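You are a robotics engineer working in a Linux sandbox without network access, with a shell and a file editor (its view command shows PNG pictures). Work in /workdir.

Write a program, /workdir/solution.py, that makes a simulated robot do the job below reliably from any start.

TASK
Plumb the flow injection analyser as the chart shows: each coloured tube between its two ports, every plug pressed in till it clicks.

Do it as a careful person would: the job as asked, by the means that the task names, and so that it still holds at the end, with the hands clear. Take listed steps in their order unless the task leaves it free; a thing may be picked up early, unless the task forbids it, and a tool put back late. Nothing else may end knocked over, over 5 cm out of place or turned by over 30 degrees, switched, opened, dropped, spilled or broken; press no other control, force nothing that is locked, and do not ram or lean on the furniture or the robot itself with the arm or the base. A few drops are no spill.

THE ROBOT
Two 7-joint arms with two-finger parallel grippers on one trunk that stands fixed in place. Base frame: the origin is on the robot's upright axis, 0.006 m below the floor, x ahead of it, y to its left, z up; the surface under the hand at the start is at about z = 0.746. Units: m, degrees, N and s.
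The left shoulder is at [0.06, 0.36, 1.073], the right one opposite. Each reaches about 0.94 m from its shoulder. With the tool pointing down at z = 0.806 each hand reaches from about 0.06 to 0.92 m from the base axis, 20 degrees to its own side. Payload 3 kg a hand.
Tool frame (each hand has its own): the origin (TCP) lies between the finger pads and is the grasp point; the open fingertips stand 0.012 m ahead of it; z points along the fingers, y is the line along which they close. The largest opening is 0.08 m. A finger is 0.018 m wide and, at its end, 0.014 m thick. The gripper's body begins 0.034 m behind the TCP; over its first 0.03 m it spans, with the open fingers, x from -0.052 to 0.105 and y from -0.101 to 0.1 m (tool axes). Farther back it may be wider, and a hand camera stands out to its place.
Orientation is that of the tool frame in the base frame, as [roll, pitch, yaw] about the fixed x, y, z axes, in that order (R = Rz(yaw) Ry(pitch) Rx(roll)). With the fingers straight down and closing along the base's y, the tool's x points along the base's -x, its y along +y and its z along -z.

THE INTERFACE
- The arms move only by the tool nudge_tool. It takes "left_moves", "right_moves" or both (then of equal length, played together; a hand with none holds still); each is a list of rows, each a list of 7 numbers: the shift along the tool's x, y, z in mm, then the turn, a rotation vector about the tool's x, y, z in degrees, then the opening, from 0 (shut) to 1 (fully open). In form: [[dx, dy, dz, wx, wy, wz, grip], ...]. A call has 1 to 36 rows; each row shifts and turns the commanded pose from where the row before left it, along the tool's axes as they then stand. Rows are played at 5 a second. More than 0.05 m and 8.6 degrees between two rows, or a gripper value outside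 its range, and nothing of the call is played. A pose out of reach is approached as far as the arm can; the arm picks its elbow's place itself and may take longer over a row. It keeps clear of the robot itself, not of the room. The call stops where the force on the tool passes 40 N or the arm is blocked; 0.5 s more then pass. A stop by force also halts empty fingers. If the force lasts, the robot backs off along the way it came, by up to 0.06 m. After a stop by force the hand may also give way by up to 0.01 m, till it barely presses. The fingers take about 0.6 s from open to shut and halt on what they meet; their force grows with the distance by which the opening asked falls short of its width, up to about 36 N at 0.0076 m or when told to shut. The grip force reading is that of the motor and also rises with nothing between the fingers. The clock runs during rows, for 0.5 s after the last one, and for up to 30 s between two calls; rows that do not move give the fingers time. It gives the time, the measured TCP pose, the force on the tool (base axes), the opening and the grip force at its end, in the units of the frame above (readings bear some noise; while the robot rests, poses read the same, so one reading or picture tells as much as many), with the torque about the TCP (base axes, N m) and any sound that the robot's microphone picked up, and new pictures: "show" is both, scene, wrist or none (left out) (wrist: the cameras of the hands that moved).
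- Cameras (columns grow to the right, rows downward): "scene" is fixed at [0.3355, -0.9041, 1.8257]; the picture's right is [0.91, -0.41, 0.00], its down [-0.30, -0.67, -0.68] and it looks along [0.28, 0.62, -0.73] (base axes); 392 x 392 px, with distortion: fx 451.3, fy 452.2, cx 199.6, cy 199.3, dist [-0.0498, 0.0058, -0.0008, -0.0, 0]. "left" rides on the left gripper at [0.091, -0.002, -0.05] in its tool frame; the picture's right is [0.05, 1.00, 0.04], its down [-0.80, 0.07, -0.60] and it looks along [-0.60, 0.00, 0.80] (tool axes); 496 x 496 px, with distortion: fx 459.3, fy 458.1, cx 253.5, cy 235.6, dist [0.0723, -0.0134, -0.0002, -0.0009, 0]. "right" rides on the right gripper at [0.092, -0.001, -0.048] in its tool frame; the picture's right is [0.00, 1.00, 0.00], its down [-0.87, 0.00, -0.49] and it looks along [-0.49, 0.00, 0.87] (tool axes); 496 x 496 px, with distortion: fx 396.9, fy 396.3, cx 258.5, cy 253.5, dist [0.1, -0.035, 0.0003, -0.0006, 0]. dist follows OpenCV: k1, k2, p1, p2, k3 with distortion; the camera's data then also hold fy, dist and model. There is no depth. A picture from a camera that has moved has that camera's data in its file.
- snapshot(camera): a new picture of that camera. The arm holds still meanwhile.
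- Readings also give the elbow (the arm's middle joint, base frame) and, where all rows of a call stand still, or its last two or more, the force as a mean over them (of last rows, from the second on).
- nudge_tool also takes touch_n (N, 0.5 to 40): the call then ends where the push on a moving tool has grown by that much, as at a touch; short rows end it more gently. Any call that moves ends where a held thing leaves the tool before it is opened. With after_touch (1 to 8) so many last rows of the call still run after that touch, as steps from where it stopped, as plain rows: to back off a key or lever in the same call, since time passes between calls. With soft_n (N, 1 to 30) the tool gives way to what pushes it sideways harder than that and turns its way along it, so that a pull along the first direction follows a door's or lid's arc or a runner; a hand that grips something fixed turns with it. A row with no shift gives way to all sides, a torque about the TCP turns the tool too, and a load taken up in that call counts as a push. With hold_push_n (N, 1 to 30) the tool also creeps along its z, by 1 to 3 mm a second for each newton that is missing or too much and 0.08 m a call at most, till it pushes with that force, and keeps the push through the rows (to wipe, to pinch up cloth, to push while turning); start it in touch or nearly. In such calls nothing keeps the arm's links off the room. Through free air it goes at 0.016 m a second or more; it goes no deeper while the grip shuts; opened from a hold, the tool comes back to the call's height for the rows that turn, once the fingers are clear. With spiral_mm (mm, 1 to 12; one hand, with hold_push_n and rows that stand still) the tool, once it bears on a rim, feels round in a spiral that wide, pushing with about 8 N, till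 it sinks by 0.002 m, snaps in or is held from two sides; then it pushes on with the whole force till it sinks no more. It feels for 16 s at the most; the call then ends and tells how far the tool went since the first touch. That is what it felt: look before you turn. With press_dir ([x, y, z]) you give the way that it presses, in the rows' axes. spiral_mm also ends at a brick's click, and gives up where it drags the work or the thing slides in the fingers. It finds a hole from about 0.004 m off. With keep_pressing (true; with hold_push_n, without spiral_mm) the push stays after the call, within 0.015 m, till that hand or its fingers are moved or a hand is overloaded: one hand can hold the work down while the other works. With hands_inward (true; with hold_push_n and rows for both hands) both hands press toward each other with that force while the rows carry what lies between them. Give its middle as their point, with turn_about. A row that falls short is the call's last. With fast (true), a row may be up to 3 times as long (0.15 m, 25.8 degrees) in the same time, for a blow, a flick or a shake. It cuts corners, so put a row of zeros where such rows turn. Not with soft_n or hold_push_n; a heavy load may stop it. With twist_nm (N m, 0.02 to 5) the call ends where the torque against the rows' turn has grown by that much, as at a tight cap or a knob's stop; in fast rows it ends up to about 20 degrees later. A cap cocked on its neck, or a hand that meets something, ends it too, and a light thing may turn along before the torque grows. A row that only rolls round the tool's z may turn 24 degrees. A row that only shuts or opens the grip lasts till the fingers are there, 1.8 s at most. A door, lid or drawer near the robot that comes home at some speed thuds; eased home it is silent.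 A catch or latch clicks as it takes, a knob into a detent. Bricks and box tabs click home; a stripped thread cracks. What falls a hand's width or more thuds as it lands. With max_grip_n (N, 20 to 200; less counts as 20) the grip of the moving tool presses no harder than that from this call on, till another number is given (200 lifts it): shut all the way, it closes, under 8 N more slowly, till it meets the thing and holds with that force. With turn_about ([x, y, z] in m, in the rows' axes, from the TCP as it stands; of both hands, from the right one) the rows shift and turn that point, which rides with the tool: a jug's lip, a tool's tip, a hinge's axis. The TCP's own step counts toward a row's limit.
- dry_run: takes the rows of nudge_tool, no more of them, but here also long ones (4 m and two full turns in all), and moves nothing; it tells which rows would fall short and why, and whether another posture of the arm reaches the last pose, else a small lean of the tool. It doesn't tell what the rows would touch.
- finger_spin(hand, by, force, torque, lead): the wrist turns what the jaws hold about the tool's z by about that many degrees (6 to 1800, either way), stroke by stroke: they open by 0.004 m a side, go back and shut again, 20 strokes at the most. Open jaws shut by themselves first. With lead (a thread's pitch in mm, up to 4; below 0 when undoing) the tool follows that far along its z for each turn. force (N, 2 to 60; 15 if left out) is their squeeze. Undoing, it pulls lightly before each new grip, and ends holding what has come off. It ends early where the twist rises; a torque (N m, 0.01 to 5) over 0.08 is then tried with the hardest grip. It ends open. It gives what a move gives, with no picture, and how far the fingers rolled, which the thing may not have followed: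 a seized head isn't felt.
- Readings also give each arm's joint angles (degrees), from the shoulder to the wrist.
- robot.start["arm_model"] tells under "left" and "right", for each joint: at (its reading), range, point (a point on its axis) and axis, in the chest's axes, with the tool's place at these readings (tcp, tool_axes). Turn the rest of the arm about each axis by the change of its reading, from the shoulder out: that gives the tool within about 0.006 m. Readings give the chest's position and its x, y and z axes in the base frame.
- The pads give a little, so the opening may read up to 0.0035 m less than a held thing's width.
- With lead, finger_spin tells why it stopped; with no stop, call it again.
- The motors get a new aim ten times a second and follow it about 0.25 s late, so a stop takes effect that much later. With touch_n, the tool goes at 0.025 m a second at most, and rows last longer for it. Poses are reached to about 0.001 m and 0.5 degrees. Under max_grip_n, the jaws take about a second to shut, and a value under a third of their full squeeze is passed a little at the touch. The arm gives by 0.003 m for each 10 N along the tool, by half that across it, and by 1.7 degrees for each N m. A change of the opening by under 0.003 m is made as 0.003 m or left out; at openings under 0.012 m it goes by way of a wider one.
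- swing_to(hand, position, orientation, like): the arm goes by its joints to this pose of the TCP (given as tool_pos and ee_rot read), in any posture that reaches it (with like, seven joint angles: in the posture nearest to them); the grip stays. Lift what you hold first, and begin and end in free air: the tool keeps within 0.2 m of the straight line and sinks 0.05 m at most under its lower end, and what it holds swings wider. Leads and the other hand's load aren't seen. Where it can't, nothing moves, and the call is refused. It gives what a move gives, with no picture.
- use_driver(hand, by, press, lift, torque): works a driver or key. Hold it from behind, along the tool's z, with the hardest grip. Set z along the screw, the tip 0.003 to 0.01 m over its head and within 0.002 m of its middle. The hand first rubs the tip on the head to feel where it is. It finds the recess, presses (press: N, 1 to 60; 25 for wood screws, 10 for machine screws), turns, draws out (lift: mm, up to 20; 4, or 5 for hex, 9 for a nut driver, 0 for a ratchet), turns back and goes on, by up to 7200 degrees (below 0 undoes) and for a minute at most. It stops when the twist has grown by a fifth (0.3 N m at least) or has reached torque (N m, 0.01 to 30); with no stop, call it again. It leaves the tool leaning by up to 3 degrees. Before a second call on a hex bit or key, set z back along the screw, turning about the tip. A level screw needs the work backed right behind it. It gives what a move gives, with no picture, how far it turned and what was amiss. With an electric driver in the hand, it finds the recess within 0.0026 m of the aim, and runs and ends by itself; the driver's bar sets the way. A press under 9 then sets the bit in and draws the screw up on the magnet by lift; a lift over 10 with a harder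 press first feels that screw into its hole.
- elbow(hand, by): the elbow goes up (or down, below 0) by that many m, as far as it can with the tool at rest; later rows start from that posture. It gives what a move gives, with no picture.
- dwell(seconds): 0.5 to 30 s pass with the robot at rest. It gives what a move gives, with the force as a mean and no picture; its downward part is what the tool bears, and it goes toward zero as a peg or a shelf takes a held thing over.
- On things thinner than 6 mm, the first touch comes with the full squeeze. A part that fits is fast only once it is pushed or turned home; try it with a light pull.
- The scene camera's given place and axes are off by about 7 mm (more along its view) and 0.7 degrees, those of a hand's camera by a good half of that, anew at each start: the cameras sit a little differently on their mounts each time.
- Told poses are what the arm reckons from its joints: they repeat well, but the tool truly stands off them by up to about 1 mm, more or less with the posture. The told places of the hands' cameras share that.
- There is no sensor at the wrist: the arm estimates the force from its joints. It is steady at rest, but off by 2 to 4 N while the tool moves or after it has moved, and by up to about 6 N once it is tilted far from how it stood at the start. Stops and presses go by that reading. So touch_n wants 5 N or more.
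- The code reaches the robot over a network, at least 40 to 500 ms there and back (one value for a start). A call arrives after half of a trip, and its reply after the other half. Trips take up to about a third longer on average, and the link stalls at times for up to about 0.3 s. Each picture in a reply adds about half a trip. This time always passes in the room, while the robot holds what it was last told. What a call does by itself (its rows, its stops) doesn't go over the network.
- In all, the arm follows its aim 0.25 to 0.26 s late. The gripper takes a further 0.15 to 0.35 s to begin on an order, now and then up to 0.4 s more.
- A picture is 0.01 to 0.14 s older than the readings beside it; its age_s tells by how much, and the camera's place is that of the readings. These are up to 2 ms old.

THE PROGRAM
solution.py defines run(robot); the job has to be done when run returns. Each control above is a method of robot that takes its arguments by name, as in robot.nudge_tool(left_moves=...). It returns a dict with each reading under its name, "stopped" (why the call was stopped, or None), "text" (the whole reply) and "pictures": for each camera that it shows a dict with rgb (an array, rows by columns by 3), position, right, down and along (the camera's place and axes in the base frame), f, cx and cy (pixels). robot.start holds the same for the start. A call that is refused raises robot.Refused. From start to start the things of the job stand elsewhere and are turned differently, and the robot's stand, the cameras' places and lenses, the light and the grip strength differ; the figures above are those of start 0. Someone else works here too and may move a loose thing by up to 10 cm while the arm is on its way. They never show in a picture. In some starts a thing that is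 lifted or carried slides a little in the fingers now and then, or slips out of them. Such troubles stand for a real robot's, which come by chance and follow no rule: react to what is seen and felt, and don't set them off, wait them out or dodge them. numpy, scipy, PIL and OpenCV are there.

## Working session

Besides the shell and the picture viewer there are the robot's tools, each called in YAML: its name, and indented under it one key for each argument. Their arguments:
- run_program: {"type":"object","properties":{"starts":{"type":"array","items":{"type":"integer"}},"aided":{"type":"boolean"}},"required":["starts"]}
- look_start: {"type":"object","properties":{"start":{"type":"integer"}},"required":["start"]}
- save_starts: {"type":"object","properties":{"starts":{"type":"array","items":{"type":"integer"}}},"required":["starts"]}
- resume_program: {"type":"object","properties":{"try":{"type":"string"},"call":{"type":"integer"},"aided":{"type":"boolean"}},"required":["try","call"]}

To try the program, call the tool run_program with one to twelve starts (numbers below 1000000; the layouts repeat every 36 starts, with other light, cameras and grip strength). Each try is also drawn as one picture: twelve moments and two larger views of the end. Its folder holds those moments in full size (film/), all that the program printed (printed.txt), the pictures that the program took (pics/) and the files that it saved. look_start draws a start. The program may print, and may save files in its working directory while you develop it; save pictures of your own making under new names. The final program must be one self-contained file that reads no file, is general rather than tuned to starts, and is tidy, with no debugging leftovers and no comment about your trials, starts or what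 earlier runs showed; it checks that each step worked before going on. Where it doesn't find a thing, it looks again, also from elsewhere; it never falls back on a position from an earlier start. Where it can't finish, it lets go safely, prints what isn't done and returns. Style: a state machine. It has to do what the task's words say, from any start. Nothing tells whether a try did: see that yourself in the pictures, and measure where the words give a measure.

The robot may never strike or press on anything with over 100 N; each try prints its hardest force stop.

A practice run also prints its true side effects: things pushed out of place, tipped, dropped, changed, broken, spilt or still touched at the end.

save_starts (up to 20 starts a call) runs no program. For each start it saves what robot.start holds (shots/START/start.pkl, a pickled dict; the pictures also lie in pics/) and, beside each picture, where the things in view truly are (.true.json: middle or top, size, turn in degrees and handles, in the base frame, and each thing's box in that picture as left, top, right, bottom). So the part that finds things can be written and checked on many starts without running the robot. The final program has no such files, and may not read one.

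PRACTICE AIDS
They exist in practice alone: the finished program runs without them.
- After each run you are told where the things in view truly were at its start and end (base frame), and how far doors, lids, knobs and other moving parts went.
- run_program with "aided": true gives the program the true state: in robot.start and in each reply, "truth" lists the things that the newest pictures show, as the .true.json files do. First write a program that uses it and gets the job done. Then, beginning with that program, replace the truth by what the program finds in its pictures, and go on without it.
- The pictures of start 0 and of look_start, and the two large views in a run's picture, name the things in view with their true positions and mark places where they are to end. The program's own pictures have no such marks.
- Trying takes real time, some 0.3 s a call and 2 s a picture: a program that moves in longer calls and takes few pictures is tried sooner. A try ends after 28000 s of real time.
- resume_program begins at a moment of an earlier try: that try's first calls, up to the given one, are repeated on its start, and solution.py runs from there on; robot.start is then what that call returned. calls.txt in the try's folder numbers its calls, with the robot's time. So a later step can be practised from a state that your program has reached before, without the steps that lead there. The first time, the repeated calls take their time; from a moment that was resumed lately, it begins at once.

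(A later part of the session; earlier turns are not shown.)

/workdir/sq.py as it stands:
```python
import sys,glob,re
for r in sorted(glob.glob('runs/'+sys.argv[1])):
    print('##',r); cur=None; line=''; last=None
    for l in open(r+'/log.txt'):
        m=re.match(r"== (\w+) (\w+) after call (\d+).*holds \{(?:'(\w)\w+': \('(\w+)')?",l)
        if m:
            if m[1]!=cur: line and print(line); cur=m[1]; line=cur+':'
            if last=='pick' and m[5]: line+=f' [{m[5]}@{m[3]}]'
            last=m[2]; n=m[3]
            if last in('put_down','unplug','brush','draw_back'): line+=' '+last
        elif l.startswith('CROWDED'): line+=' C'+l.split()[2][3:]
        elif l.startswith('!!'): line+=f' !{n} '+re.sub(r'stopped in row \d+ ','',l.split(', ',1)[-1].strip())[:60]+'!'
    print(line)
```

run_program:
  starts: [33,60,32,63,64,65]
  aided: true

```text
start 33: the program ran to its end; ended at 1964 s after 1098 calls; force stops 0; side effects: none; picture: runs/027_start33/film.png
truly, at the start (base frame, m): blue tube middle [0.822, -0.221, 0.734]; blue luer plug middle [0.881, -0.202, 0.738], turned -73.0 degrees; blue luer plug middle [0.896, -0.248, 0.738], turned -73.0 degrees; yellow tube middle [0.496, -0.232, 0.734]; yellow luer plug middle [0.539, -0.174, 0.738], turned -56.0 degrees; yellow luer plug middle [0.566, -0.214, 0.738], turned -56.0 degrees; red tube middle [0.785, 0.299, 0.734]; red luer plug middle [0.843, 0.341, 0.738], turned -74.0 degrees; red luer plug middle [0.856, 0.295, 0.738], turned -74.0 degrees; green tube middle [0.507, 0.305, 0.734]; green luer plug middle [0.579, 0.312, 0.738], turned -104.0 degrees; green luer plug middle [0.567, 0.265, 0.738], turned -104.0 degrees; orange tube middle [0.725, -0.235, 0.734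]; orange luer plug middle [0.793, -0.21, 0.738], turned -88.0 degrees; orange luer plug middle [0.793, -0.253, 0.738], turned -85.0 degrees; purple tube middle [0.664, 0.307, 0.734]
truly, at the end (base frame, m): blue tube middle [0.746, 0.13, 0.829]; blue luer plug middle [0.718, 0.11, 0.787], turned 128.0 degrees; blue luer plug middle [0.716, 0.18, 0.787], turned 35.0 degrees; yellow tube middle [0.66, 0.143, 0.808]; yellow luer plug middle [0.666, 0.179, 0.787], turned -48.0 degrees; yellow luer plug middle [0.668, 0.109, 0.787], turned 86.0 degrees; red tube middle [0.624, 0.099, 0.815]; red luer plug middle [0.616, 0.177, 0.787], turned 75.0 degrees; red luer plug middle [0.67, 0.039, 0.787], turned 67.0 degrees; green tube middle [0.661, 0.067, 0.838]; green luer plug middle [0.618, 0.108, 0.788], turned -71.0 degrees; green luer plug middle [0.72, 0.041, 0.787], turned 118.0 degrees; orange tube middle [0.684, 0.015, 0.839]; orange luer plug middle [0.62, 0.038, 0.787], turned -42.0 degrees; orange luer plug middle [0.722, -0.029, 0.787], turned -120.0 degrees; purple tube middle [0.727, -0.05, 0.826]
all tubes are plumbed (2 setbacks)

start 60: the program ran to its end; ended at 3984 s after 2349 calls; force stops 0; side effects: none; picture: runs/027_start60/film.png
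truly, at the start (base frame, m): blue tube middle [0.692, -0.394, 0.746]; blue luer plug middle [0.736, -0.336, 0.75], turned -57.0 degrees; blue luer plug middle [0.763, -0.376, 0.75], turned -57.0 degrees; yellow tube middle [0.526, -0.349, 0.748]; yellow luer plug middle [0.571, -0.293, 0.75], turned -59.0 degrees; yellow luer plug middle [0.597, -0.333, 0.75], turned -59.0 degrees; red tube middle [0.634, 0.206, 0.746]; red luer plug middle [0.702, 0.23, 0.75], turned -90.0 degrees; red luer plug middle [0.702, 0.182, 0.75], turned -90.0 degrees; green tube middle [0.433, 0.201, 0.746]; green luer plug middle [0.5, 0.229, 0.75], turned -87.0 degrees; green luer plug middle [0.503, 0.181, 0.75], turned -87.0 degrees; orange tube middle [0.557, -0.392, 0.746]; orange luer plug middle [0.627, -0.41, 0.75], turned -124.0 degrees; orange luer plug middle [0.6, -0.45, 0.75], turned -124.0 degrees; purple tube middle [0.68, 0.317, 0.746]
truly, at the end (base frame, m): blue tube middle [0.741, 0.029, 0.828]; blue luer plug middle [0.701, 0.004, 0.798], turned 142.0 degrees; blue luer plug middle [0.719, 0.071, 0.798], turned -93.0 degrees; yellow tube middle [0.652, 0.074, 0.829]; yellow luer plug middle [0.654, 0.017, 0.798], turned 45.0 degrees; yellow luer plug middle [0.672, 0.084, 0.798], turned -137.0 degrees; red tube middle [0.625, 0.021, 0.827]; red luer plug middle [0.624, 0.096, 0.798], turned -51.0 degrees; red luer plug middle [0.636, -0.05, 0.798], turned 127.0 degrees; green tube middle [0.636, -0.033, 0.84]; green luer plug middle [0.606, 0.029, 0.799], turned 74.0 degrees; green luer plug middle [0.683, -0.063, 0.799], turned 123.0 degrees; orange tube middle [0.644, -0.071, 0.845]; orange luer plug middle [0.588, -0.037, 0.799], turned -63.0 degrees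; orange luer plug middle [0.666, -0.13, 0.799], turned -119.0 degrees; purple tube middle [0.656, -0.152, 0.831]
all tubes are plumbed (26 setbacks)

start 32: the program ran to its end; ended at 2058 s after 1054 calls; force stops 0; side effects: none; picture: runs/027_start32/film.png
truly, at the start (base frame, m): blue tube middle [0.755, -0.272, 0.737]; blue luer plug middle [0.822, -0.245, 0.741], turned -88.0 degrees; blue luer plug middle [0.824, -0.293, 0.741], turned -88.0 degrees; yellow tube middle [0.579, -0.29, 0.737]; yellow luer plug middle [0.651, -0.285, 0.741], turned -106.0 degrees; yellow luer plug middle [0.637, -0.331, 0.741], turned -106.0 degrees; red tube middle [0.765, 0.244, 0.737]; red luer plug middle [0.831, 0.272, 0.741], turned -86.0 degrees; red luer plug middle [0.834, 0.224, 0.741], turned -86.0 degrees; green tube middle [0.634, 0.235, 0.737]; green luer plug middle [0.705, 0.253, 0.741], turned -98.0 degrees; green luer plug middle [0.698, 0.205, 0.741], turned -98.0 degrees; orange tube middle [0.544, -0.415, 0.737]; orange luer plug middle [0.61, -0.387, 0.741], turned -86.0 degrees; orange luer plug middle [0.613, -0.435, 0.741], turned -86.0 degrees; purple tube middle [0.714, 0.32, 0.737]
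truly, at the end (base frame, m): blue tube middle [0.726, 0.059, 0.806]; blue luer plug middle [0.708, 0.085, 0.787], turned 48.0 degrees; blue luer plug middle [0.723, 0.02, 0.787], turned 91.0 degrees; yellow tube middle [0.655, 0.015, 0.816]; yellow luer plug middle [0.662, 0.075, 0.787], turned 26.0 degrees; yellow luer plug middle [0.676, 0.01, 0.788], turned 32.0 degrees; red tube middle [0.64, -0.011, 0.803]; red luer plug middle [0.615, 0.065, 0.788], turned 51.0 degrees; red luer plug middle [0.69, -0.056, 0.787], turned 136.0 degrees; green tube middle [0.686, 0.0, 0.82]; green luer plug middle [0.737, -0.045, 0.787], turned 161.0 degrees; green luer plug middle [0.629, -0.001, 0.788], turned 129.0 degrees; orange tube middle [0.707, -0.065, 0.833]; orange luer plug middle [0.752, -0.111, 0.789], turned 3.0 degrees; orange luer plug middle [0.644, -0.066, 0.787], turned -174.0 degrees; purple tube middle [0.757, -0.135, 0.823]
all tubes are plumbed (1 setbacks)

start 63: the program ran to its end; ended at 1893 s after 1008 calls; force stops 0; side effects: none; picture: runs/027_start63/film.png
truly, at the start (base frame, m): blue tube middle [0.671, -0.31, 0.748]; blue luer plug middle [0.744, -0.308, 0.752], turned -108.0 degrees; blue luer plug middle [0.729, -0.354, 0.752], turned -108.0 degrees; yellow tube middle [0.553, -0.261, 0.748]; yellow luer plug middle [0.621, -0.283, 0.752], turned -127.0 degrees; yellow luer plug middle [0.592, -0.321, 0.752], turned -127.0 degrees; red tube middle [0.751, 0.184, 0.748]; red luer plug middle [0.819, 0.208, 0.752], turned -89.0 degrees; red luer plug middle [0.82, 0.16, 0.752], turned -89.0 degrees; green tube middle [0.523, 0.18, 0.748]; green luer plug middle [0.588, 0.21, 0.752], turned -85.0 degrees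; green luer plug middle [0.592, 0.162, 0.752], turned -85.0 degrees; orange tube middle [0.502, -0.352, 0.748]; orange luer plug middle [0.573, -0.367, 0.752], turned -122.0 degrees; orange luer plug middle [0.547, -0.408, 0.752], turned -122.0 degrees; purple tube middle [0.688, 0.287, 0.748]
truly, at the end (base frame, m): blue tube middle [0.756, 0.023, 0.855]; blue luer plug middle [0.741, 0.067, 0.799], turned 49.0 degrees; blue luer plug middle [0.724, 0.002, 0.799], turned -63.0 degrees; yellow tube middle [0.712, 0.038, 0.85]; yellow luer plug middle [0.678, 0.015, 0.799], turned 60.0 degrees; yellow luer plug middle [0.695, 0.079, 0.799], turned -94.0 degrees; red tube middle [0.675, 0.024, 0.839]; red luer plug middle [0.66, -0.05, 0.799], turned -106.0 degrees; red luer plug middle [0.648, 0.092, 0.8], turned 34.0 degrees; green tube middle [0.68, -0.008, 0.847]; green luer plug middle [0.706, -0.062, 0.799], turned -70.0 degrees; green luer plug middle [0.631, 0.027, 0.799], turned 142.0 degrees; orange tube middle [0.674, -0.067, 0.844]; orange luer plug middle [0.689, -0.127, 0.798], turned 16.0 degrees; orange luer plug middle [0.614, -0.038, 0.799], turned 127.0 degrees; purple tube middle [0.678, -0.168, 0.814]
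all tubes are plumbed (3 setbacks)

start 64: the program ran to its end; ended at 1584 s after 1027 calls; force stops 1, the hardest at 40 N; side effects: none; picture: runs/027_start64/film.png
truly, at the start (base frame, m): blue tube middle [0.651, -0.397, 0.74]; blue luer plug middle [0.724, -0.394, 0.744], turned -107.0 degrees; blue luer plug middle [0.709, -0.44, 0.744], turned -107.0 degrees; yellow tube middle [0.422, -0.341, 0.74]; yellow luer plug middle [0.494, -0.34, 0.744], turned -109.0 degrees; yellow luer plug middle [0.478, -0.386, 0.744], turned -109.0 degrees; red tube middle [0.729, 0.16, 0.74]; red luer plug middle [0.8, 0.148, 0.744], turned -119.0 degrees; red luer plug middle [0.776, 0.106, 0.744], turned -119.0 degrees; green tube middle [0.446, 0.03, 0.74]; green luer plug middle [0.516, 0.045, 0.744], turned -97.0 degrees; green luer plug middle [0.51, -0.002, 0.744], turned -97.0 degrees; orange tube middle [0.534, -0.529, 0.74]; orange luer plug middle [0.577, -0.471, 0.744], turned -57.0 degrees; orange luer plug middle [0.604, -0.512, 0.744], turned -57.0 degrees; purple tube middle [0.832, 0.124, 0.74]
truly, at the end (base frame, m): blue tube middle [0.736, -0.025, 0.828]; blue luer plug middle [0.704, -0.058, 0.791], turned 58.0 degrees; blue luer plug middle [0.703, 0.01, 0.791], turned 17.0 degrees; yellow tube middle [0.665, -0.039, 0.812]; yellow luer plug middle [0.655, -0.059, 0.791], turned 71.0 degrees; yellow luer plug middle [0.654, 0.009, 0.791], turned -32.0 degrees; red tube middle [0.607, -0.07, 0.827]; red luer plug middle [0.606, 0.008, 0.791], turned 50.0 degrees; red luer plug middle [0.656, -0.127, 0.791], turned 138.0 degrees; green tube middle [0.673, -0.069, 0.819]; green luer plug middle [0.705, -0.126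, 0.791], turned 167.0 degrees; green luer plug middle [0.607, -0.06, 0.791], turned 44.0 degrees; orange tube middle [0.673, -0.144, 0.826]; orange luer plug middle [0.706, -0.194, 0.791], turned 161.0 degrees; orange luer plug middle [0.608, -0.128, 0.791], turned -55.0 degrees; purple tube middle [0.706, -0.233, 0.802]
all tubes are plumbed (0 setbacks)

start 65: the program ran to its end; ended at 2019 s after 1081 calls; force stops 0; side effects: none; picture: runs/027_start65/film.png
truly, at the start (base frame, m): blue tube middle [0.722, -0.379, 0.745]; blue luer plug middle [0.792, -0.369, 0.749], turned -99.0 degrees; blue luer plug middle [0.785, -0.417, 0.749], turned -99.0 degrees; yellow tube middle [0.559, -0.328, 0.745]; yellow luer plug middle [0.631, -0.332, 0.749], turned -113.0 degrees; yellow luer plug middle [0.612, -0.376, 0.749], turned -113.0 degrees; red tube middle [0.789, 0.079, 0.745]; red luer plug middle [0.843, 0.127, 0.749], turned -67.0 degrees; red luer plug middle [0.862, 0.083, 0.749], turned -67.0 degrees; green tube middle [0.588, 0.181, 0.745]; green luer plug middle [0.659, 0.163, 0.749], turned -122.0 degrees; green luer plug middle [0.633, 0.125, 0.749], turned -122.0 degrees; orange tube middle [0.646, -0.406, 0.745]; orange luer plug middle [0.721, -0.413, 0.749], turned -124.0 degrees; orange luer plug middle [0.694, -0.453, 0.749], turned -124.0 degrees; purple tube middle [0.71, 0.336, 0.745]
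truly, at the end (base frame, m): blue tube middle [0.766, -0.01, 0.849]; blue luer plug middle [0.747, 0.018, 0.797], turned -44.0 degrees; blue luer plug middle [0.731, -0.049, 0.796], turned -122.0 degrees; yellow tube middle [0.694, 0.012, 0.836]; yellow luer plug middle [0.683, -0.038, 0.796], turned 84.0 degrees; yellow luer plug middle [0.699, 0.029, 0.797], turned -124.0 degrees; red tube middle [0.672, -0.035, 0.835]; red luer plug middle [0.651, 0.041, 0.796], turned 0.0 degrees; red luer plug middle [0.667, -0.104, 0.798], turned 102.0 degrees; green tube middle [0.689, -0.054, 0.839]; green luer plug middle [0.635, -0.026, 0.797], turned -100.0 degrees; green luer plug middle [0.715, -0.116, 0.796], turned -156.0 degrees; orange tube middle [0.681, -0.12, 0.84]; orange luer plug middle [0.699, -0.182, 0.797], turned 16.0 degrees; orange luer plug middle [0.62, -0.093, 0.797], turned 120.0 degrees; purple tube middle [0.695, -0.207, 0.829]
all tubes are plumbed (1 setbacks)
```

```bash
cd /workdir && python sq.py '027_start*' | cut -c1-220 | head -120
```

```text
## runs/027_start32
None:
blue: [tube@43] !82 bring_first: the tube has slipped!
yellow: [front@195]
red: C4 [tube@313]
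green: C28 [tube@449]
orange: C34 [tube@606]
purple: C29 [tube@747]
black: C4 [tube@907]
None: !1051 !! all tubes are plumbed!
## runs/027_start33
None:
blue: [body@40] draw_back
yellow: C29 [tube@215] !276 bring_first: (left hand): the held thing left the tool; the !
red: [body@386]
green: C28 [tube@523] !564 bring_first: (left hand): the held thing left the tool; the ! draw_back brush
orange: C34 [tube@720]
purple: [front@849]
black: C4 [tube@974]
None: !1095 !! all tubes are plumbed!
## runs/027_start60
None:
blue: [body@40]
yellow: C29 [tube@198]
red: C4 [tube@361]
green: C28 [tube@509]
orange: C34 [tube@658]
purple: C29 [tube@808] !833 change_hands: (right hand): the held thing left the tool; th!
black: C4 [tube@999] draw_back brush draw_back draw_back draw_back !1194 draw_back: the plug doesn't go in! draw_back brush draw_back draw_back brush draw_back !1307 draw_back: the plug doesn't go in! draw_back draw_back
None: !2346 !! all tubes are plumbed!
## runs/027_start63
None:
blue: [front@43]
yellow: C29 [tube@179]
red: [body@309]
green: C28 [tube@446]
orange: C34 [tube@587]
purple: C29 [tube@724] !818 hand_over: the plug has turned in the fingers! !823 hand_over: the plug has turned in the fingers!
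black: [front@886] !946 hand_over: the plug has turned in the fingers!
None: !1005 !! all tubes are plumbed!
## runs/027_start64
None:
blue: C34 [tube@51]
yellow: C29 [tube@187]
red: [tube@313]
green: [front@434] brush brush brush brush brush brush
orange: [body@598]
purple: [body@720]
black: C4 [tube@881]
None: !1024 !! all tubes are plumbed!
## runs/027_start65
None:
blue: C34 [tube@52]
yellow: C29 [tube@194]
red: [tube@322] draw_back
green: C28 [tube@477]
orange: C34 [tube@633]
purple: C29 [tube@773]
black: C4 !899 pick: (left hand): the force on the tool changed by as much ! [tube@940]
None: !1078 !! all tubes are plumbed!
```

```bash
cd /workdir && python sq.py '027_start60' | tail -3 | fold -w 220; cat lg.py; python lg.py 027s60 1085 1200 | cut -c1-200
```

```text
purple: C29 [tube@808] !833 change_hands: (right hand): the held thing left the tool; th!
black: C4 [tube@999] draw_back brush draw_back draw_back draw_back !1194 draw_back: the plug doesn't go in! draw_back brush draw_back draw_back brush draw_back !1307 draw_back: the plug doesn't go in! draw_back draw_back
 brush draw_back draw_back !1403 draw_back: the plug doesn't go in! !1407 bring_second: the port can't be reached with this grip! !1409 bring_second: the port can't be reached with this grip! !1411 bring_second: the port
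 can't be reached with this grip! put_down unplug !1432 catch: the hanging plug has swung away! !1454 catch: the hanging plug has swung away! !1475 catch: the hanging plug has swung away! put_down [front@1518] !1518 catc
h: the jaws closed to 0.0 mm! !1545 catch: the hanging plug has swung away! !1581 catch: the hanging plug has swung away! put_down [front@1637] !1637 catch: the hanging plug has swung away! !1677 catch: the hanging plug 
has swung away! !1713 catch: the jaws closed to 0.0 mm! put_down [front@1767] !1779 catch: the hanging plug has swung away! !1801 catch: the hanging plug has swung away! !1822 catch: the hanging plug has swung away! put_
down [front@1864] !1876 catch: the hanging plug has swung away! !1909 catch: the hanging plug has swung away! !1943 catch: the hanging plug has swung away! put_down [front@1994] !1994 catch: the hanging plug has swung aw
ay! !2093 catch: the jaws closed to 5.4 mm! !2121 bring_first: (right hand): the held thing left the tool; the! put_down [body@2147] !2219 bring_first: (right hand): the held thing left the tool; the! draw_back
None: !2346 !! all tubes are plumbed!
# lg.py run from to [q]: compact log
import sys,re
r=sys.argv[1].replace('s','_start');a,b=int(sys.argv[2]),int(sys.argv[3]);n=0;out=[]
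for l in open(f'runs/{r}/log.txt'):
    m=re.match(r'#(\d+)',l)
    if m: n=int(m[1])
    if not a<=n<=b: continue
    l=re.sub(r'\s+',' ',re.sub(r"'stops so far[^']*',? ?",'',l).replace('[]','').strip()).replace('[ ','[').replace(' ]',']').replace(', ',',')
    if l.startswith('=='): out.append(re.sub(r' after call.*holds| plan.*|\'','',l))
    elif m: out.append(re.sub(r' t=\S+ \S+|nudge_tool ','',l)[:150])
    elif l[:2] in('l ','r '):
        l=re.sub(r'(\.\d{3})\d',r'\1',l.split(' F')[0]).replace('[0.','[.').replace(' 0.',' .').replace('-0.','-.').replace('yaw ','y').replace('tilt ','t')+' F'+l.split(' F')[1]
        out[-1]+=' | '+(re.sub(r' g \S+','',l) if 'q' in sys.argv else l.split(' g ')[0]).replace(' w 0.',' w.')
    elif l.startswith('off') and 'o' not in sys.argv: pass
    else: out[-1]+=' '+re.sub(r' at \[[^]]*\]' if 'a' not in sys.argv else '$^','',l)[:170]
for l in out:
    if 'swing_to' not in l or 's' in sys.argv or '!!' in l: print(l)
#1087 look left fit104 locate v[1087] 0.59 [0.6] d=[-0.1 -0.4 -0.6] lean=[0.3 -0.5] tilt 58.0 fit105 locate v[1087] 0.82 [0.82] d=[-0.8 -0.6 0.6] lean=[1.1 0.6] tilt 59.0
#1088 8 | l [.600 -.230 1.037] y90 t58.7 F[1.2,-0.6,-1.3] w.03
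#1089 13 | l [.600 -.254 .929] y89 t59.1 F[1.0,-1.7,0.1] w.03
#1090 look left fit106 locate v[1090,1087] 0.62 [0.72 0.53] d=[-0.6 0.3 -0.4] lean=[-0.1 -0.3] tilt 58.8 fit107 locate v[1090,1087] 0.69 [0.71 0.81] d=[-0.6 0.3 -0.3] lean=[-0.1 -0.2] tilt 58.9 fit108
#1091 3 | l [.599 -.274 .917] y90 t59.1 F[1.4,-1.3,0.6] w.03
#1092 1 | l [.599 -.274 .916] y90 t59.1 F[2.7,-1.3,0.4] w.0129
#1093 1 | r [.601 -.298 .909] y93 t48.1 F[-0.8,1.0,1.3] w.0297
#1094 6 | r [.611 -.343 .913] y93 t48.1 F[-1.1,4.2,1.6] w.0297
== black bring_second {left: (rear,[-0.0,-0.0,-10.2],-90)}
#1095 8 | l [.577 -.216 .929] y55 t40.4 F[1.3,0.2,-1.9] w.0129 | r [.604 -.380 .994] y110 t42.4 F[-1.1,1.0,-0.3] w.0297
#1096 9 | l [.561 -.197 .928] y20 t18.5 F[1.9,0.0,0.2] w.0129 | r [.604 -.379 .994] y110 t42.4 F[-0.4,2.1,0.3] w.0297
#1098 8 | l [.552 -.170 .928] y-15 t.0 F[-0.8,-0.1,-0.7] w.0129 | r [.604 -.379 .994] y110 t42.8 F[-0.9,2.6,1.2] w.0297
#1099 look left
#1100 6 | l [.551 -.171 .868] y-14 t.1 F[-0.1,1.1,1.4] w.0129 | r [.604 -.299 .971] y110 t42.1 F[0.8,4.0,0.8] w.0297
#1101 5 | l [.552 -.171 .832] y-15 t.1 F[-0.2,0.0,2.6] w.0129 | r [.604 -.299 .934] y110 t42.5 F[-0.2,1.8,3.0] w.0297
== black line_up {left: (rear,[-0.0,-0.0,-10.2],-90)}
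#1102 look left
#1103 look right anchor False [0. 0. 0.] anchor False [0. 0. 0.] fit110 locate v[1102,1103] 0.48 [0.6 0.53] d=[2.5 0.1 -2.3] lean=[-6.4 -1.6] tilt 6.6
#1104 4 to port [-0.13 -0.4 -5.65] | l [.555 -.172 .821] y-14 t6.8 F[-0.7,-0.6,2.3] w.0129
#1105 1 to port [-0.28 -0.59 -4.94] | l [.555 -.171 .820] y-15 t6.7 F[-0.4,-0.4,2.1] w.0129
#1106 1 to port [0.42 0.61 -3.54] | l [.554 -.173 .819] y-15 t6.7 F[0.4,0.2,1.9] w.0129
#1107 1 to port [-0.07 0.22 -2.34] | l [.555 -.172 .818] y-14 t6.7 F[-0.3,0.0,1.7] w.0129
#1108 1 to port [0.12 0.41 -1.54] | l [.555 -.172 .817] y-15 t6.7 F[-0.4,0.4,2.0] w.0129
#1109 1 to port [0.02 0.41 -0.54] | l [.555 -.172 .816] y-15 t6.7 F[-0.4,0.4,2.4] w.0129
== black press {left: (rear,[-3.3,-0.3,-7.5],-96)} mouth [0.5552 -0.1725 0.8159]
#1110 1 to port [-0.08 0.21 0.06] | l [.555 -.172 .815] y-15 t6.7 F[-0.5,0.7,2.3] w.0129
#1111 1 to port [-0.13 0.2 0.95] | l [.555 -.172 .814] y-15 t6.8 F[-1.0,1.4,3.8] w.0129
#1112 1 to port [-0.13 0.2 0.95] | l [.555 -.172 .814] y-15 t6.8 F[-1.6,1.8,5.0] w.0129
#1113 2 to port [0.23 -0.08 1.56] | l [.555 -.172 .814] y-14 t6.7 F[-1.2,2.0,7.5] w.0129
#1114 2 to port [0.19 -0.03 1.66] | l [.555 -.172 .814] y-15 t6.6 F[-2.2,2.9,11.5] w.0129
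#1115 2 to port [0.06 -0.17 1.87] | l [.555 -.172 .814] y-15 t6.5 F[-2.3,1.7,16.0] w.0129
#1116 2 to port [-0.12 -0.1 1.98] | l [.555 -.172 .813] y-15 t6.2 F[-0.7,0.7,18.5] w.0129
#1117 2 to port [-0.5 -0.13 2.39] | l [.555 -.172 .813] y-15 t6.0 F[0.1,0.5,22.7] w.0129
#1118 2 to port [-0.75 0.09 3.6] | l [.555 -.172 .812] y-14 t5.9 F[1.7,-0.6,24.3] w.0129
#1119 2 to port [-0.94 -0.27 5.3] | l [.555 -.171 .810] y-14 t5.9 F[1.4,0.2,25.7] w.0129
#1120 2 to port [-1.18 0.14 6.1] | l [.556 -.172 .809] y-14 t5.8 F[2.4,-0.2,28.6] w.0132
#1121 6 to port [-0.82 0.03 5.96] | l [.556 -.172 .809] y-14 t6.6 F[2.2,1.3,3.6] w.0132
== black draw_back {left: (rear,[-3.3,-0.3,-7.5],-96)}
#1122 8 | l [.555 -.172 .833] y-14 t6.8 F[0.9,1.0,-0.9] w.0132
#1123 1 | l [.554 -.172 .827] y-14 t6.3 F[1.6,1.1,1.1] w.0132
== black brush {left: (rear,[-3.3,-0.3,-7.5],-96)}
#1124 5 | l [.555 -.172 .866] y-15 t6.7 F[0.2,0.2,-0.2] w.0132 | r [.604 -.299 .972] y110 t42.4 F[-0.3,2.8,-1.7] w.0297
#1125 3 | l [.554 -.187 .865] y-14 t6.8 F[0.0,0.2,-0.8] w.0132 | r [.604 -.316 .972] y110 t42.5 F[-0.9,2.7,0.4] w.0297
#1126 7 | l [.556 -.188 .817] y-14 t6.3 F[0.4,0.3,1.7] w.0132 | r [.604 -.315 .935] y110 t42.5 F[-0.1,2.8,1.4] w.0297
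#1127 6 | l [.555 -.142 .816] y-15 t6.7 F[0.4,-0.1,0.8] w.0132 | r [.604 -.27 .934] y110 t42.4 F[-0.6,2.3,2.7] w.0297
#1128 4 | l [.555 -.172 .820] y-14 t6.7 F[-0.1,1.0,1.7] w.0132 | r [.604 -.300 .934] y110 t42.7 F[-0.7,3.6,0.4] w.0297
== black line_up {left: (rear,[-3.3,-0.3,-7.5],-96)}
#1129 look left
#1130 look right anchor False [0. 0. 0.] anchor False [0. 0. 0.] fit111 locate v[1129,1130] 0.69 [0.75 0.81] d=[-2.9 -0.3 -1.1] lean=[10. 3.3] tilt 10.8
#1131 2 to port [0.49 -0.18 -5.84] | l [.551 -.170 .820] y-14 t4.3 F[0.9,-0.1,-0.2] w.0132
#1132 1 to port [0.19 -0.48 -5.24] | l [.551 -.170 .82] y-14 t4.3 F[1.1,-0.1,0.1] w.0132
#1133 1 to port [-0.51 0.22 -4.04] | l [.552 -.170 .818] y-14 t4.3 F[1.1,0.0,0.5] w.0132
#1134 1 to port [0.09 -0.48 -3.24] | l [.551 -.170 .818] y-14 t4.3 F[1.1,0.0,0.8] w.0132
#1135 1 to port [-0.35 0.53 -2.24] | l [.551 -.171 .817] y-14 t4.3 F[1.2,0.2,0.7] w.0132
#1136 1 to port [-0.41 0.52 -1.04] | l [.551 -.171 .815] y-14 t4.3 F[1.0,0.3,0.9] w.0132
== black press {left: (rear,[0.7,0.3,-6.4],-86)} mouth [0.5515 -0.1708 0.8148]
#1137 1 to port [-0.05 0.33 -0.74] | l [.551 -.171 .815] y-14 t4.3 F[1.2,0.5,0.7] w.0132
#1138 1 to port [-0.11 0.12 0.46] | l [.551 -.170 .814] y-14 t4.3 F[1.1,0.4,1.1] w.0132
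#1139 1 to port [0.19 0.22 1.46] | l [.551 -.170 .813] y-14 t4.3 F[1.1,0.3,1.2] w.0132
#1140 1 to port [-0.21 0.12 2.26] | l [.551 -.170 .812] y-14 t4.3 F[0.9,0.5,1.7] w.0132
#1141 1 to port [-0.25 0.13 3.06] | l [.551 -.170 .811] y-14 t4.3 F[1.0,0.6,2.0] w.0132
#1142 1 to port [-0.45 0.33 3.66] | l [.551 -.171 .811] y-14 t4.3 F[0.7,1.4,4.5] w.0132
#1143 2 to port [-0.4 0.24 3.56] | l [.551 -.170 .811] y-14 t4.4 F[1.5,1.1,6.5] w.0132
#1144 2 to port [-0.38 0.31 3.56] | l [.551 -.170 .811] y-14 t4.7 F[2.6,0.7,10.6] w.0132
#1145 2 to port [-0.38 0.31 3.56] | l [.551 -.170 .811] y-14 t4.7 F[1.3,2.1,14.3] w.0132
#1146 2 to port [-0.41 0.36 3.56] | l [.551 -.170 .811] y-14 t4.8 F[2.1,2.2,18.9] w.0132
#1147 2 to port [-0.39 0.33 3.55] | l [.551 -.170 .811] y-14 t5.0 F[3.2,1.7,21.5] w.0132
#1148 2 to port [-0.39 0.33 3.55] | l [.551 -.170 .811] y-14 t5.0 F[1.2,2.1,26.4] w.0132
#1149 2 to port [-0.46 0.29 3.55] | l [.551 -.170 .811] y-14 t5.2 F[2.2,1.9,29.1] w.0132
#1150 2 to port [-0.44 0.36 3.54] | l [.551 -.170 .811] y-14 t5.5 F[2.9,2.0,33.4] w.0132
#1151 7 to port [0.28 0.77 3.56] | l [.551 -.171 .811] y-14 t4.2 F[1.1,1.1,1.9] w.0132
== black draw_back {left: (rear,[0.7,0.3,-6.4],-86)}
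#1152 8 | l [.551 -.172 .836] y-14 t4.3 F[1.2,-0.6,-0.6] w.0132
#1153 2 | l [.551 -.17 .826] y-14 t4.3 F[0.7,-0.5,0.6] w.0132
== black line_up {left: (rear,[0.7,0.3,-6.4],-86)}
#1154 look left
#1155 look right anchor False [0. 0. 0.] anchor False [0. 0. 0.] fit112 locate v[1154,1155] 0.78 [0.89 0.69] d=[-0.9 -0.3 0.6] lean=[0.4 0.1] tilt 0.4
#1156 2 to port [-0.22 0.34 -5.5] | l [.550 -.170 .820] y-14 t4.6 F[0.8,-0.5,0.6] w.0132
#1157 1 to port [0.58 -0.26 -4.8] | l [.549 -.170 .820] y-14 t4.6 F[0.8,-0.4,0.8] w.0132
#1158 1 to port [-0.22 0.54 -4.] | l [.550 -.170 .819] y-14 t4.6 F[0.5,-0.4,0.5] w.0132
#1159 1 to port [-0.32 0.44 -2.9] | l [.550 -.170 .818] y-14 t4.6 F[0.5,-0.4,0.5] w.0132
#1160 1 to port [0.88 -0.06 -1.9] | l [.549 -.170 .817] y-14 t4.6 F[0.6,-0.7,0.3] w.0132
#1161 1 to port [-0.32 0.24 -1.1] | l [.550 -.170 .816] y-14 t4.6 F[0.3,-0.7,0.6] w.0132
== black press {left: (rear,[1.7,0.6,-7.0],-86)} mouth [0.5506 -0.1703 0.8153]
#1162 5 {'touch_n': 6} to port [-0.12 0.24 3.7] | l [.550 -.170 .811] y-14 t4.6 F[1.0,-1.1,1.6] w.0132
#1163 3 {'hold_push_n': 9,'spiral_mm': 2,'press_dir': [0.0749787268263277,0.0295827375691999,0.996746232579494]} ['the left tool went since the first  to port [-0.82 -0.3 4.71] | l [.551 -.170 .810] y
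#1164 1 to port [-0.72 -0.3 4.81] | l [.551 -.170 .810] y-14 t4.3 F[0.2,1.1,3.0] w.0132
#1165 1 to port [-0.72 -0.3 4.91] | l [.551 -.170 .810] y-14 t4.3 F[-0.3,1.6,4.9] w.0132
#1166 2 to port [-0.8 -0.34 4.9] | l [.551 -.170 .810] y-14 t4.5 F[0.5,1.9,8.9] w.0132
#1167 2 to port [-0.7 -0.34 4.9] | l [.551 -.170 .810] y-14 t4.5 F[-0.8,3.2,12.7] w.0132
#1168 2 to port [-0.79 -0.32 4.9] | l [.551 -.170 .810] y-14 t4.7 F[0.5,2.6,15.5] w.0132
#1169 2 to port [-0.76 -0.3 4.89] | l [.551 -.17 .810] y-14 t4.9 F[0.7,1.2,19.7] w.0132
#1170 2 to port [-0.76 -0.3 4.89] | l [.551 -.17 .810] y-14 t4.9 F[-0.5,2.5,23.2] w.0132
#1171 2 to port [-0.84 -0.34 4.88] | l [.551 -.169 .810] y-14 t5.2 F[0.0,3.0,27.7] w.0132
#1172 2 to port [-0.82 -0.27 4.87] | l [.551 -.169 .810] y-14 t5.4 F[1.1,2.7,30.3] w.0132
#1173 2 to port [-0.86 -0.26 4.87] | l [.551 -.169 .810] y-14 t5.5 F[-0.8,5.0,35.9] w.0132
#1174 8 to port [-0.8 -0.31 4.81] | l [.551 -.170 .810] y-14 t4.1 F[-1.5,4.7,4.5] w.0132
== black draw_back {left: (rear,[1.7,0.6,-7.0],-86)}
#1175 8 | l [.551 -.170 .834] y-14 t4.3 F[0.9,1.2,-1.0] w.0132
#1176 1 | l [.550 -.171 .827] y-14 t4.4 F[1.0,1.4,0.9] w.0132
== black line_up {left: (rear,[1.7,0.6,-7.0],-86)}
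#1177 look left
#1178 look right anchor True [-1.06 -0.33 0.] anchor False [0. 0. 0.] fit113 locate v[1177,1178] 0.76 [0.9 0.71] d=[-0.8 -0.1 0.3] lean=[-2.1 -0.9] tilt 2.1
#1179 2 to port [0.32 -0.32 -6.53] | l [.549 -.169 .822] y-14 t2.5 F[0.8,1.1,1.8] w.0132
#1180 1 to port [-0.59 0.03 -5.43] | l [.550 -.170 .821] y-14 t2.4 F[0.3,1.4,1.7] w.0132
#1181 1 to port [-0.13 0.09 -4.53] | l [.550 -.170 .820] y-14 t2.5 F[0.3,1.2,2.0] w.0132
#1182 1 to port [-0.39 -0.17 -3.03] | l [.550 -.17 .818] y-14 t2.4 F[0.3,1.4,2.1] w.0132
#1183 1 to port [-0.59 -0.07 -1.93] | l [.550 -.170 .817] y-14 t2.4 F[0.5,1.4,2.0] w.0132
#1184 1 to port [0.31 -0.77 -0.93] | l [.549 -.169 .816] y-14 t2.4 F[1.3,1.0,2.1] w.0132
== black press {left: (rear,[2.2,0.6,-7.3],-88)} mouth [0.5501 -0.1702 0.8157]
#1185 5 {'touch_n': 6} to port [-0.39 -0.37 4.07] | l [.550 -.169 .811] y-14 t2.4 F[1.3,1.0,2.4] w.0132
#1186 3 {'hold_push_n': 9,'spiral_mm': 3,'press_dir': [0.038387809087519945,0.017439542554903344,0.999110723828413]} ['the left tool went since the fi to port [-2.77 -3.24 4.68] | l [.552 -.166 .811] 
#1187 1 to port [-2.96 -3.26 4.67] | l [.553 -.166 .811] y-15 t2.5 F[-3.3,1.2,11.3] w.0132
#1188 2 to port [-3.01 -3.25 4.66] | l [.553 -.166 .811] y-15 t2.6 F[-2.2,0.7,14.0] w.0132
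#1189 2 to port [-3.19 -3.18 4.66] | l [.553 -.166 .811] y-15 t2.8 F[-2.1,1.4,19.1] w.0132
#1190 2 to port [-3.27 -3.13 4.65] | l [.553 -.166 .811] y-15 t2.9 F[-3.3,0.6,21.9] w.0132
#1191 2 to port [-3.37 -3.11 4.65] | l [.553 -.166 .811] y-15 t3.0 F[-2.3,0.3,24.7] w.0132
#1192 2 to port [-3.45 -3.04 4.63] | l [.553 -.166 .811] y-15 t3.3 F[-1.8,0.4,29.4] w.0132
#1193 2 to port [-3.48 -3.09 4.63] | l [.553 -.166 .811] y-14 t3.4 F[-0.6,0.0,32.0] w.0132
#1194 6 to port [-3.51 -2.85 4.46] | l [.553 -.167 .811] y-14 t2.6 F[0.1,0.1,8.6] w.0132
== black draw_back {left: (rear,[2.2,0.6,-7.3],-88)}
#1195 8 | l [.553 -.165 .831] y-14 t2.2 F[-0.3,0.2,-0.9] w.0132 !! black,draw_back: the plug doesn't go in
== black take_stock {left: (rear,[2.2,0.6,-7.3],-88)}
#1196 dwell 0 {'seconds': 1.0}
#1197 1 | r [.603 -.299 .934] y110 t42.7 F[-0.5,3.1,0.7] w.0297
#1198 8 | r [.622 -.350 .993] y110 t42.7 F[-0.5,3.2,-0.7] w.0297
== black bring_second {left: (rear,[2.2,0.6,-7.3],-88)}
#1199 6 | l [.560 -.174 .928] y-14 t2.2 F[0.3,-0.7,-1.4] w.0132 | r [.602 -.378 .991] y110 t42.3 F[2.2,2.7,0.3] w.0297
#1200 4 | l [.549 -.170 .925] y-14 t2.3 F[0.9,0.7,0.5] w.0132 | r [.602 -.377 .990] y110 t42.7 F[0.2,2.0,1.3] w.0297
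```

```bash
cd /workdir && grep -n -i -E "force|stop" runs/027_start64/printed.txt | cut -c1-260 | head -30
```

```text
(no output)
```

```bash
cd /workdir && cat sheet.py; ls runs/027_start60/pics | awk -F_ '$1>=1080 && $1<=1320' | grep png | tr '\n' ' '; cat src/z_debug.py
```

```text
# sheet.py run from to [step] [cols]
import sys,glob,os,cv2,numpy as np,json
r='runs/'+sys.argv[1].replace('s','_start'); a,b=int(sys.argv[2]),int(sys.argv[3]); st=int(sys.argv[4]) if len(sys.argv)>4 else 1
cols=int(sys.argv[5]) if len(sys.argv)>5 else 4
n=lambda f:int(os.path.basename(f).split('_')[0])
fs=[f for f in sorted(glob.glob(r+'/pics/*.png'),key=n) if a<=n(f)<=b][::st]
ims=[];S=min(496,1600//cols)
for f in fs:
    im=cv2.resize(cv2.imread(f),(S,S),interpolation=cv2.INTER_AREA); j=json.load(open(f[:-3]+'json'))
    t=os.path.basename(f)[:-4]+' '+' '.join(f'{x:.2f}' for x in j['position'])
    cv2.putText(im,t,(3,14),0,.45,(0,0,0),3);cv2.putText(im,t,(3,14),0,.45,(255,255,255),1); ims.append(im)
ims+=[ims[0]*0]*(-len(ims)%cols)
cv2.imwrite(sys.argv[6] if len(sys.argv)>6 else 'v/a.png',np.vstack([np.hstack(ims[i:i+cols]) for i in range(0,len(ims),cols)])); print(len(fs))
1086_right.png 1088_right.png 1100_left.png 1103_left.png 1111_right.png 1113_right.png 1116_right.png 1118_right.png 1124_left.png 1127_left.png 1128_right.png 1153_left.png 1156_left.png 1165_left.png 1168_left.png 1169_right.png 1195_left.png 1196_right.png 1221_left.png 1222_right.png 1244_left.png 1245_right.png 1268_left.png 1271_left.png 1272_right.png 1303_left.png 1304_right.png 

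# ======== DEBUG ========
import pickle, time, io, os, traceback, builtins, base64, zlib
np.set_printoptions(precision=4, suppress=True, linewidth=220)
T0 = time.time()
D = dict(calls=0, pics=0, truth=None, job=None, fits=[], steps=0)
def log(*a):
    with open('log.txt', 'a') as f: builtins.print(*a, file=f)
def print(*a):
    D['n'] = D.get('n', 0) + 1; log('!!', *a)
    if 'plumbed' in str(a[0]): builtins.print(*a, f"({D['n'] - 1} setbacks)")
class _P(pickle.Pickler):
    def persistent_id(self, o):
        if isinstance(o, type) and o in (Pose, Panel, Palette, Body, Hold, Seat, Plan, Chain, Fit, View, Witness, Rig, Planner, Stance): return o.__name__
        if o is D.get('robot'): return '_robot'
class _U(pickle.Unpickler):
    def persistent_load(self, n): return D['robot'] if n == '_robot' else globals()[n]
def dump(o, f):
    with open(f, 'wb') as h: _P(h, 4).dump(o)
_call = Rig.call
def call(self, control, **kw):
    r = _call(self, control, **kw); D['calls'] += 1; l = self.reply
    extra = [x[:260] for x in l['text'].split('\n') if not x.startswith(('left_', 'right_', 'chest', 'time')) and 'joints allow' not in x]
    hs = [h for h in HANDS if h + '_moves' in kw or kw.get('hand') == h]
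    log(f"#{D['calls']} t={l['time']} [{time.time()-T0:.0f}s] {control} {max([len(kw.get(h+'_moves',[])) for h in HANDS])}", {k: v for k, v in kw.items() if 'moves' not in k} or '', extra or '')
    if D.get('state') in ('press', 'line_up') and D['job'].plan.fitter in D['job'].holds: log('     to port', (1000 * D['job'].tip_to_port()).round(2))
    for h in hs:
        p = self.pose(h); q = self.chains[h].reach(p)
        log(f"     {h[0]} {p.p} yaw {self.chains[h].yaw(p):.0f} tilt {angle_between(p.R[:,2],-UP):.1f} F{l[h+'_ft_force']} w {l[h+'_width']} g {l[h+'_grasp_force']} q{np.round(l[h+'_joint angles']).astype(int).tolist()} dq {None if q is None else int(np.abs(np.degrees(q)-l[h+'_joint angles']).max())}")
    return r
Rig.call = call
def look(self, hand):
    r = self.robot.snapshot(camera=hand); D['calls'] += 1; D['pics'] += 1
    v = View(r["pictures"][hand], hand, self.fixes[hand], [arm_body(self.chains[e], self.joints(e), self.pose(e), self.width(e)) for e in HANDS]); v.n = D['calls']
    v.state = {k: x for k, x in self.reply.items() if k not in ('pictures', 'arm_model', 'truth', 'text')}; v.truth = r.get('truth')
    b = v.bodies; v.bodies = [Body(x.pose, x.boxes) for x in b]; dump(v, f"v{v.n:04d}.pkl"); v.bodies = b
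    log(f"#{D['calls']} look {hand}")
    return v
Rig.look = look
def note(kind, ws, guess, r, **more):
    if r is None: return log('     ', kind, 'none', [w.view.n for w in ws])
    guess = guess or r.plug
    c = D['job'].colour; tr = [t for w in ws for t in (w.view.truth or []) if t['name'].startswith(f'{c} l')]
    t = min(tr, key=lambda t: norm(t['centre'] - r.plug.p), default=None)
    log(f"     fit{len(D['fits'])} {kind} v{[w.view.n for w in ws]} {r.score:.2f} {r.scores.round(2)} d={(1000*guess.into(r.plug.p)).round(1)} lean={np.degrees(r.plug.R[:,2]@guess.R[:,:2]).round(1)} at {r.plug.p} tilt {angle_between(r.plug.R[:,2],-UP):.1f}",
        '' if t is None else f"TRUE err {(1000*(r.plug.backed(-.0015).p-t['centre'])).round(1)} tilt {t.get('tilt')}")
    D['fits'].append(dict(views=[(w.view.n, w.view.eye) for w in ws], guess=guess, fit=r, colour=c, state=D['state'], kind=kind, **more))
_fit, _locate, _hanging, _lying = fit_plug, locate, find_hanging, find_lying
def fit_plug(ws, guess, spread, seeds=1):
    r = _fit(ws, guess, spread, seeds)
    if spread is SWUNG: note('swung', ws, guess, r, spread=spread, seeds=seeds)
    return r
def locate(ws, guess, spreads, slack):
    r = _locate(ws, guess, spreads, slack); note('locate', ws, guess, r, spread=spreads, slack=slack); return r
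def find_hanging(ws, top, hang):
    r = _hanging(ws, top, hang); note('hang', ws, None, r, top=top, hang=hang); return r
def find_lying(w, *a):
    r = _lying(w, *a)
    if D['state'] == 'pick':
        for x in r: note('lying', [w], None, x)
    return r
_anchor, _track = anchor, track
def anchor(v, *a):
    e = v.eye.p; r = _anchor(v, *a); log('     anchor', r, (1000 * (v.eye.p - e)).round(2)); return r
def track(v, p, *a):
    r = _track(v, p, *a)
    if r is not p: log('     TRACK moved', (1000 * (r.pose.p - p.pose.p)).round(1), round(r.yaw - p.yaw, 2))
    return r
_play = Rig.play
def play(self, steps, **k):
    a = {h: (self.pose(h), self.joints(h)) for h in HANDS}; r = _play(self, steps, **k)
    with open('moves.pkl', 'ab') as f: _P(f, 4).dump((D['calls'], a, steps, {h: (self.pose(h), self.joints(h)) for h in HANDS}, r))
    return r
Rig.play = play
_follow = Rig.follow
def follow(self, goals, pace, **k):
    _follow(self, goals, pace, **k)
    if pace <= SLOW: log('     off', *[((1000 * (self.pose(h).p - p.p)).round(1), (1000 * (self.pose(h).backed(-.03).p - p.backed(-.03).p)).round(1)) for h, p in goals.items()])
Rig.follow = follow
_step = Job.step
def step(self, state):
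    D['job'] = self; n = D['state'] = state.__name__
    if n not in ('choose',):
        log(f"== {self.colour} {n} after call {D['calls']} t={self.rig.reply['time']} holds { {h:(x.kind,(1000*x.grip.p).round(1).tolist(),round(slant_of(x.grip))) for h,x in self.holds.items()} } plan {self.plan and (round(self.plan.cost,1),self.plan.fitter,[(s.port,round(s.yaw),s.slant) for s in self.plan.seats])}")
        rep = self.rig.reply; self.rig.reply = {k: x for k, x in rep.items() if k not in ('pictures', 'arm_model', 'truth')}
        dump((self.__dict__, n), f"s{D['calls']:04d}.pkl"); self.rig.reply = rep
        dump(D['fits'], 'fits.pkl')
    if n == 'press': log('     mouth', self.over_port(0.0).p)
    if STOP(self, n): return None
    return _step(self, state)
Job.step = step
def run(robot):
    D['robot'] = robot
    try:
        if RESUME:
            job = Job.__new__(Job); d, n = _U(io.BytesIO(zlib.decompress(base64.b64decode(RESUME[1])))).load()
            job.__dict__.update(d); job.rig.reply = robot.start; D['calls'] = RESUME[0]; D['job'] = job; D['state'] = 'x'
            state = EXPERIMENT(job) if EXPERIMENT else getattr(job, n)
            while state is not None: state = job.step(state)
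        else:
            Job(robot).run()
    except Exception:
        builtins.print(traceback.format_exc()[-900:]); log(traceback.format_exc())
    dump(D['fits'], 'fits.pkl')
    log('END', time.time() - T0)
STOP = lambda job, n: False
RESUME = EXPERIMENT = None
```

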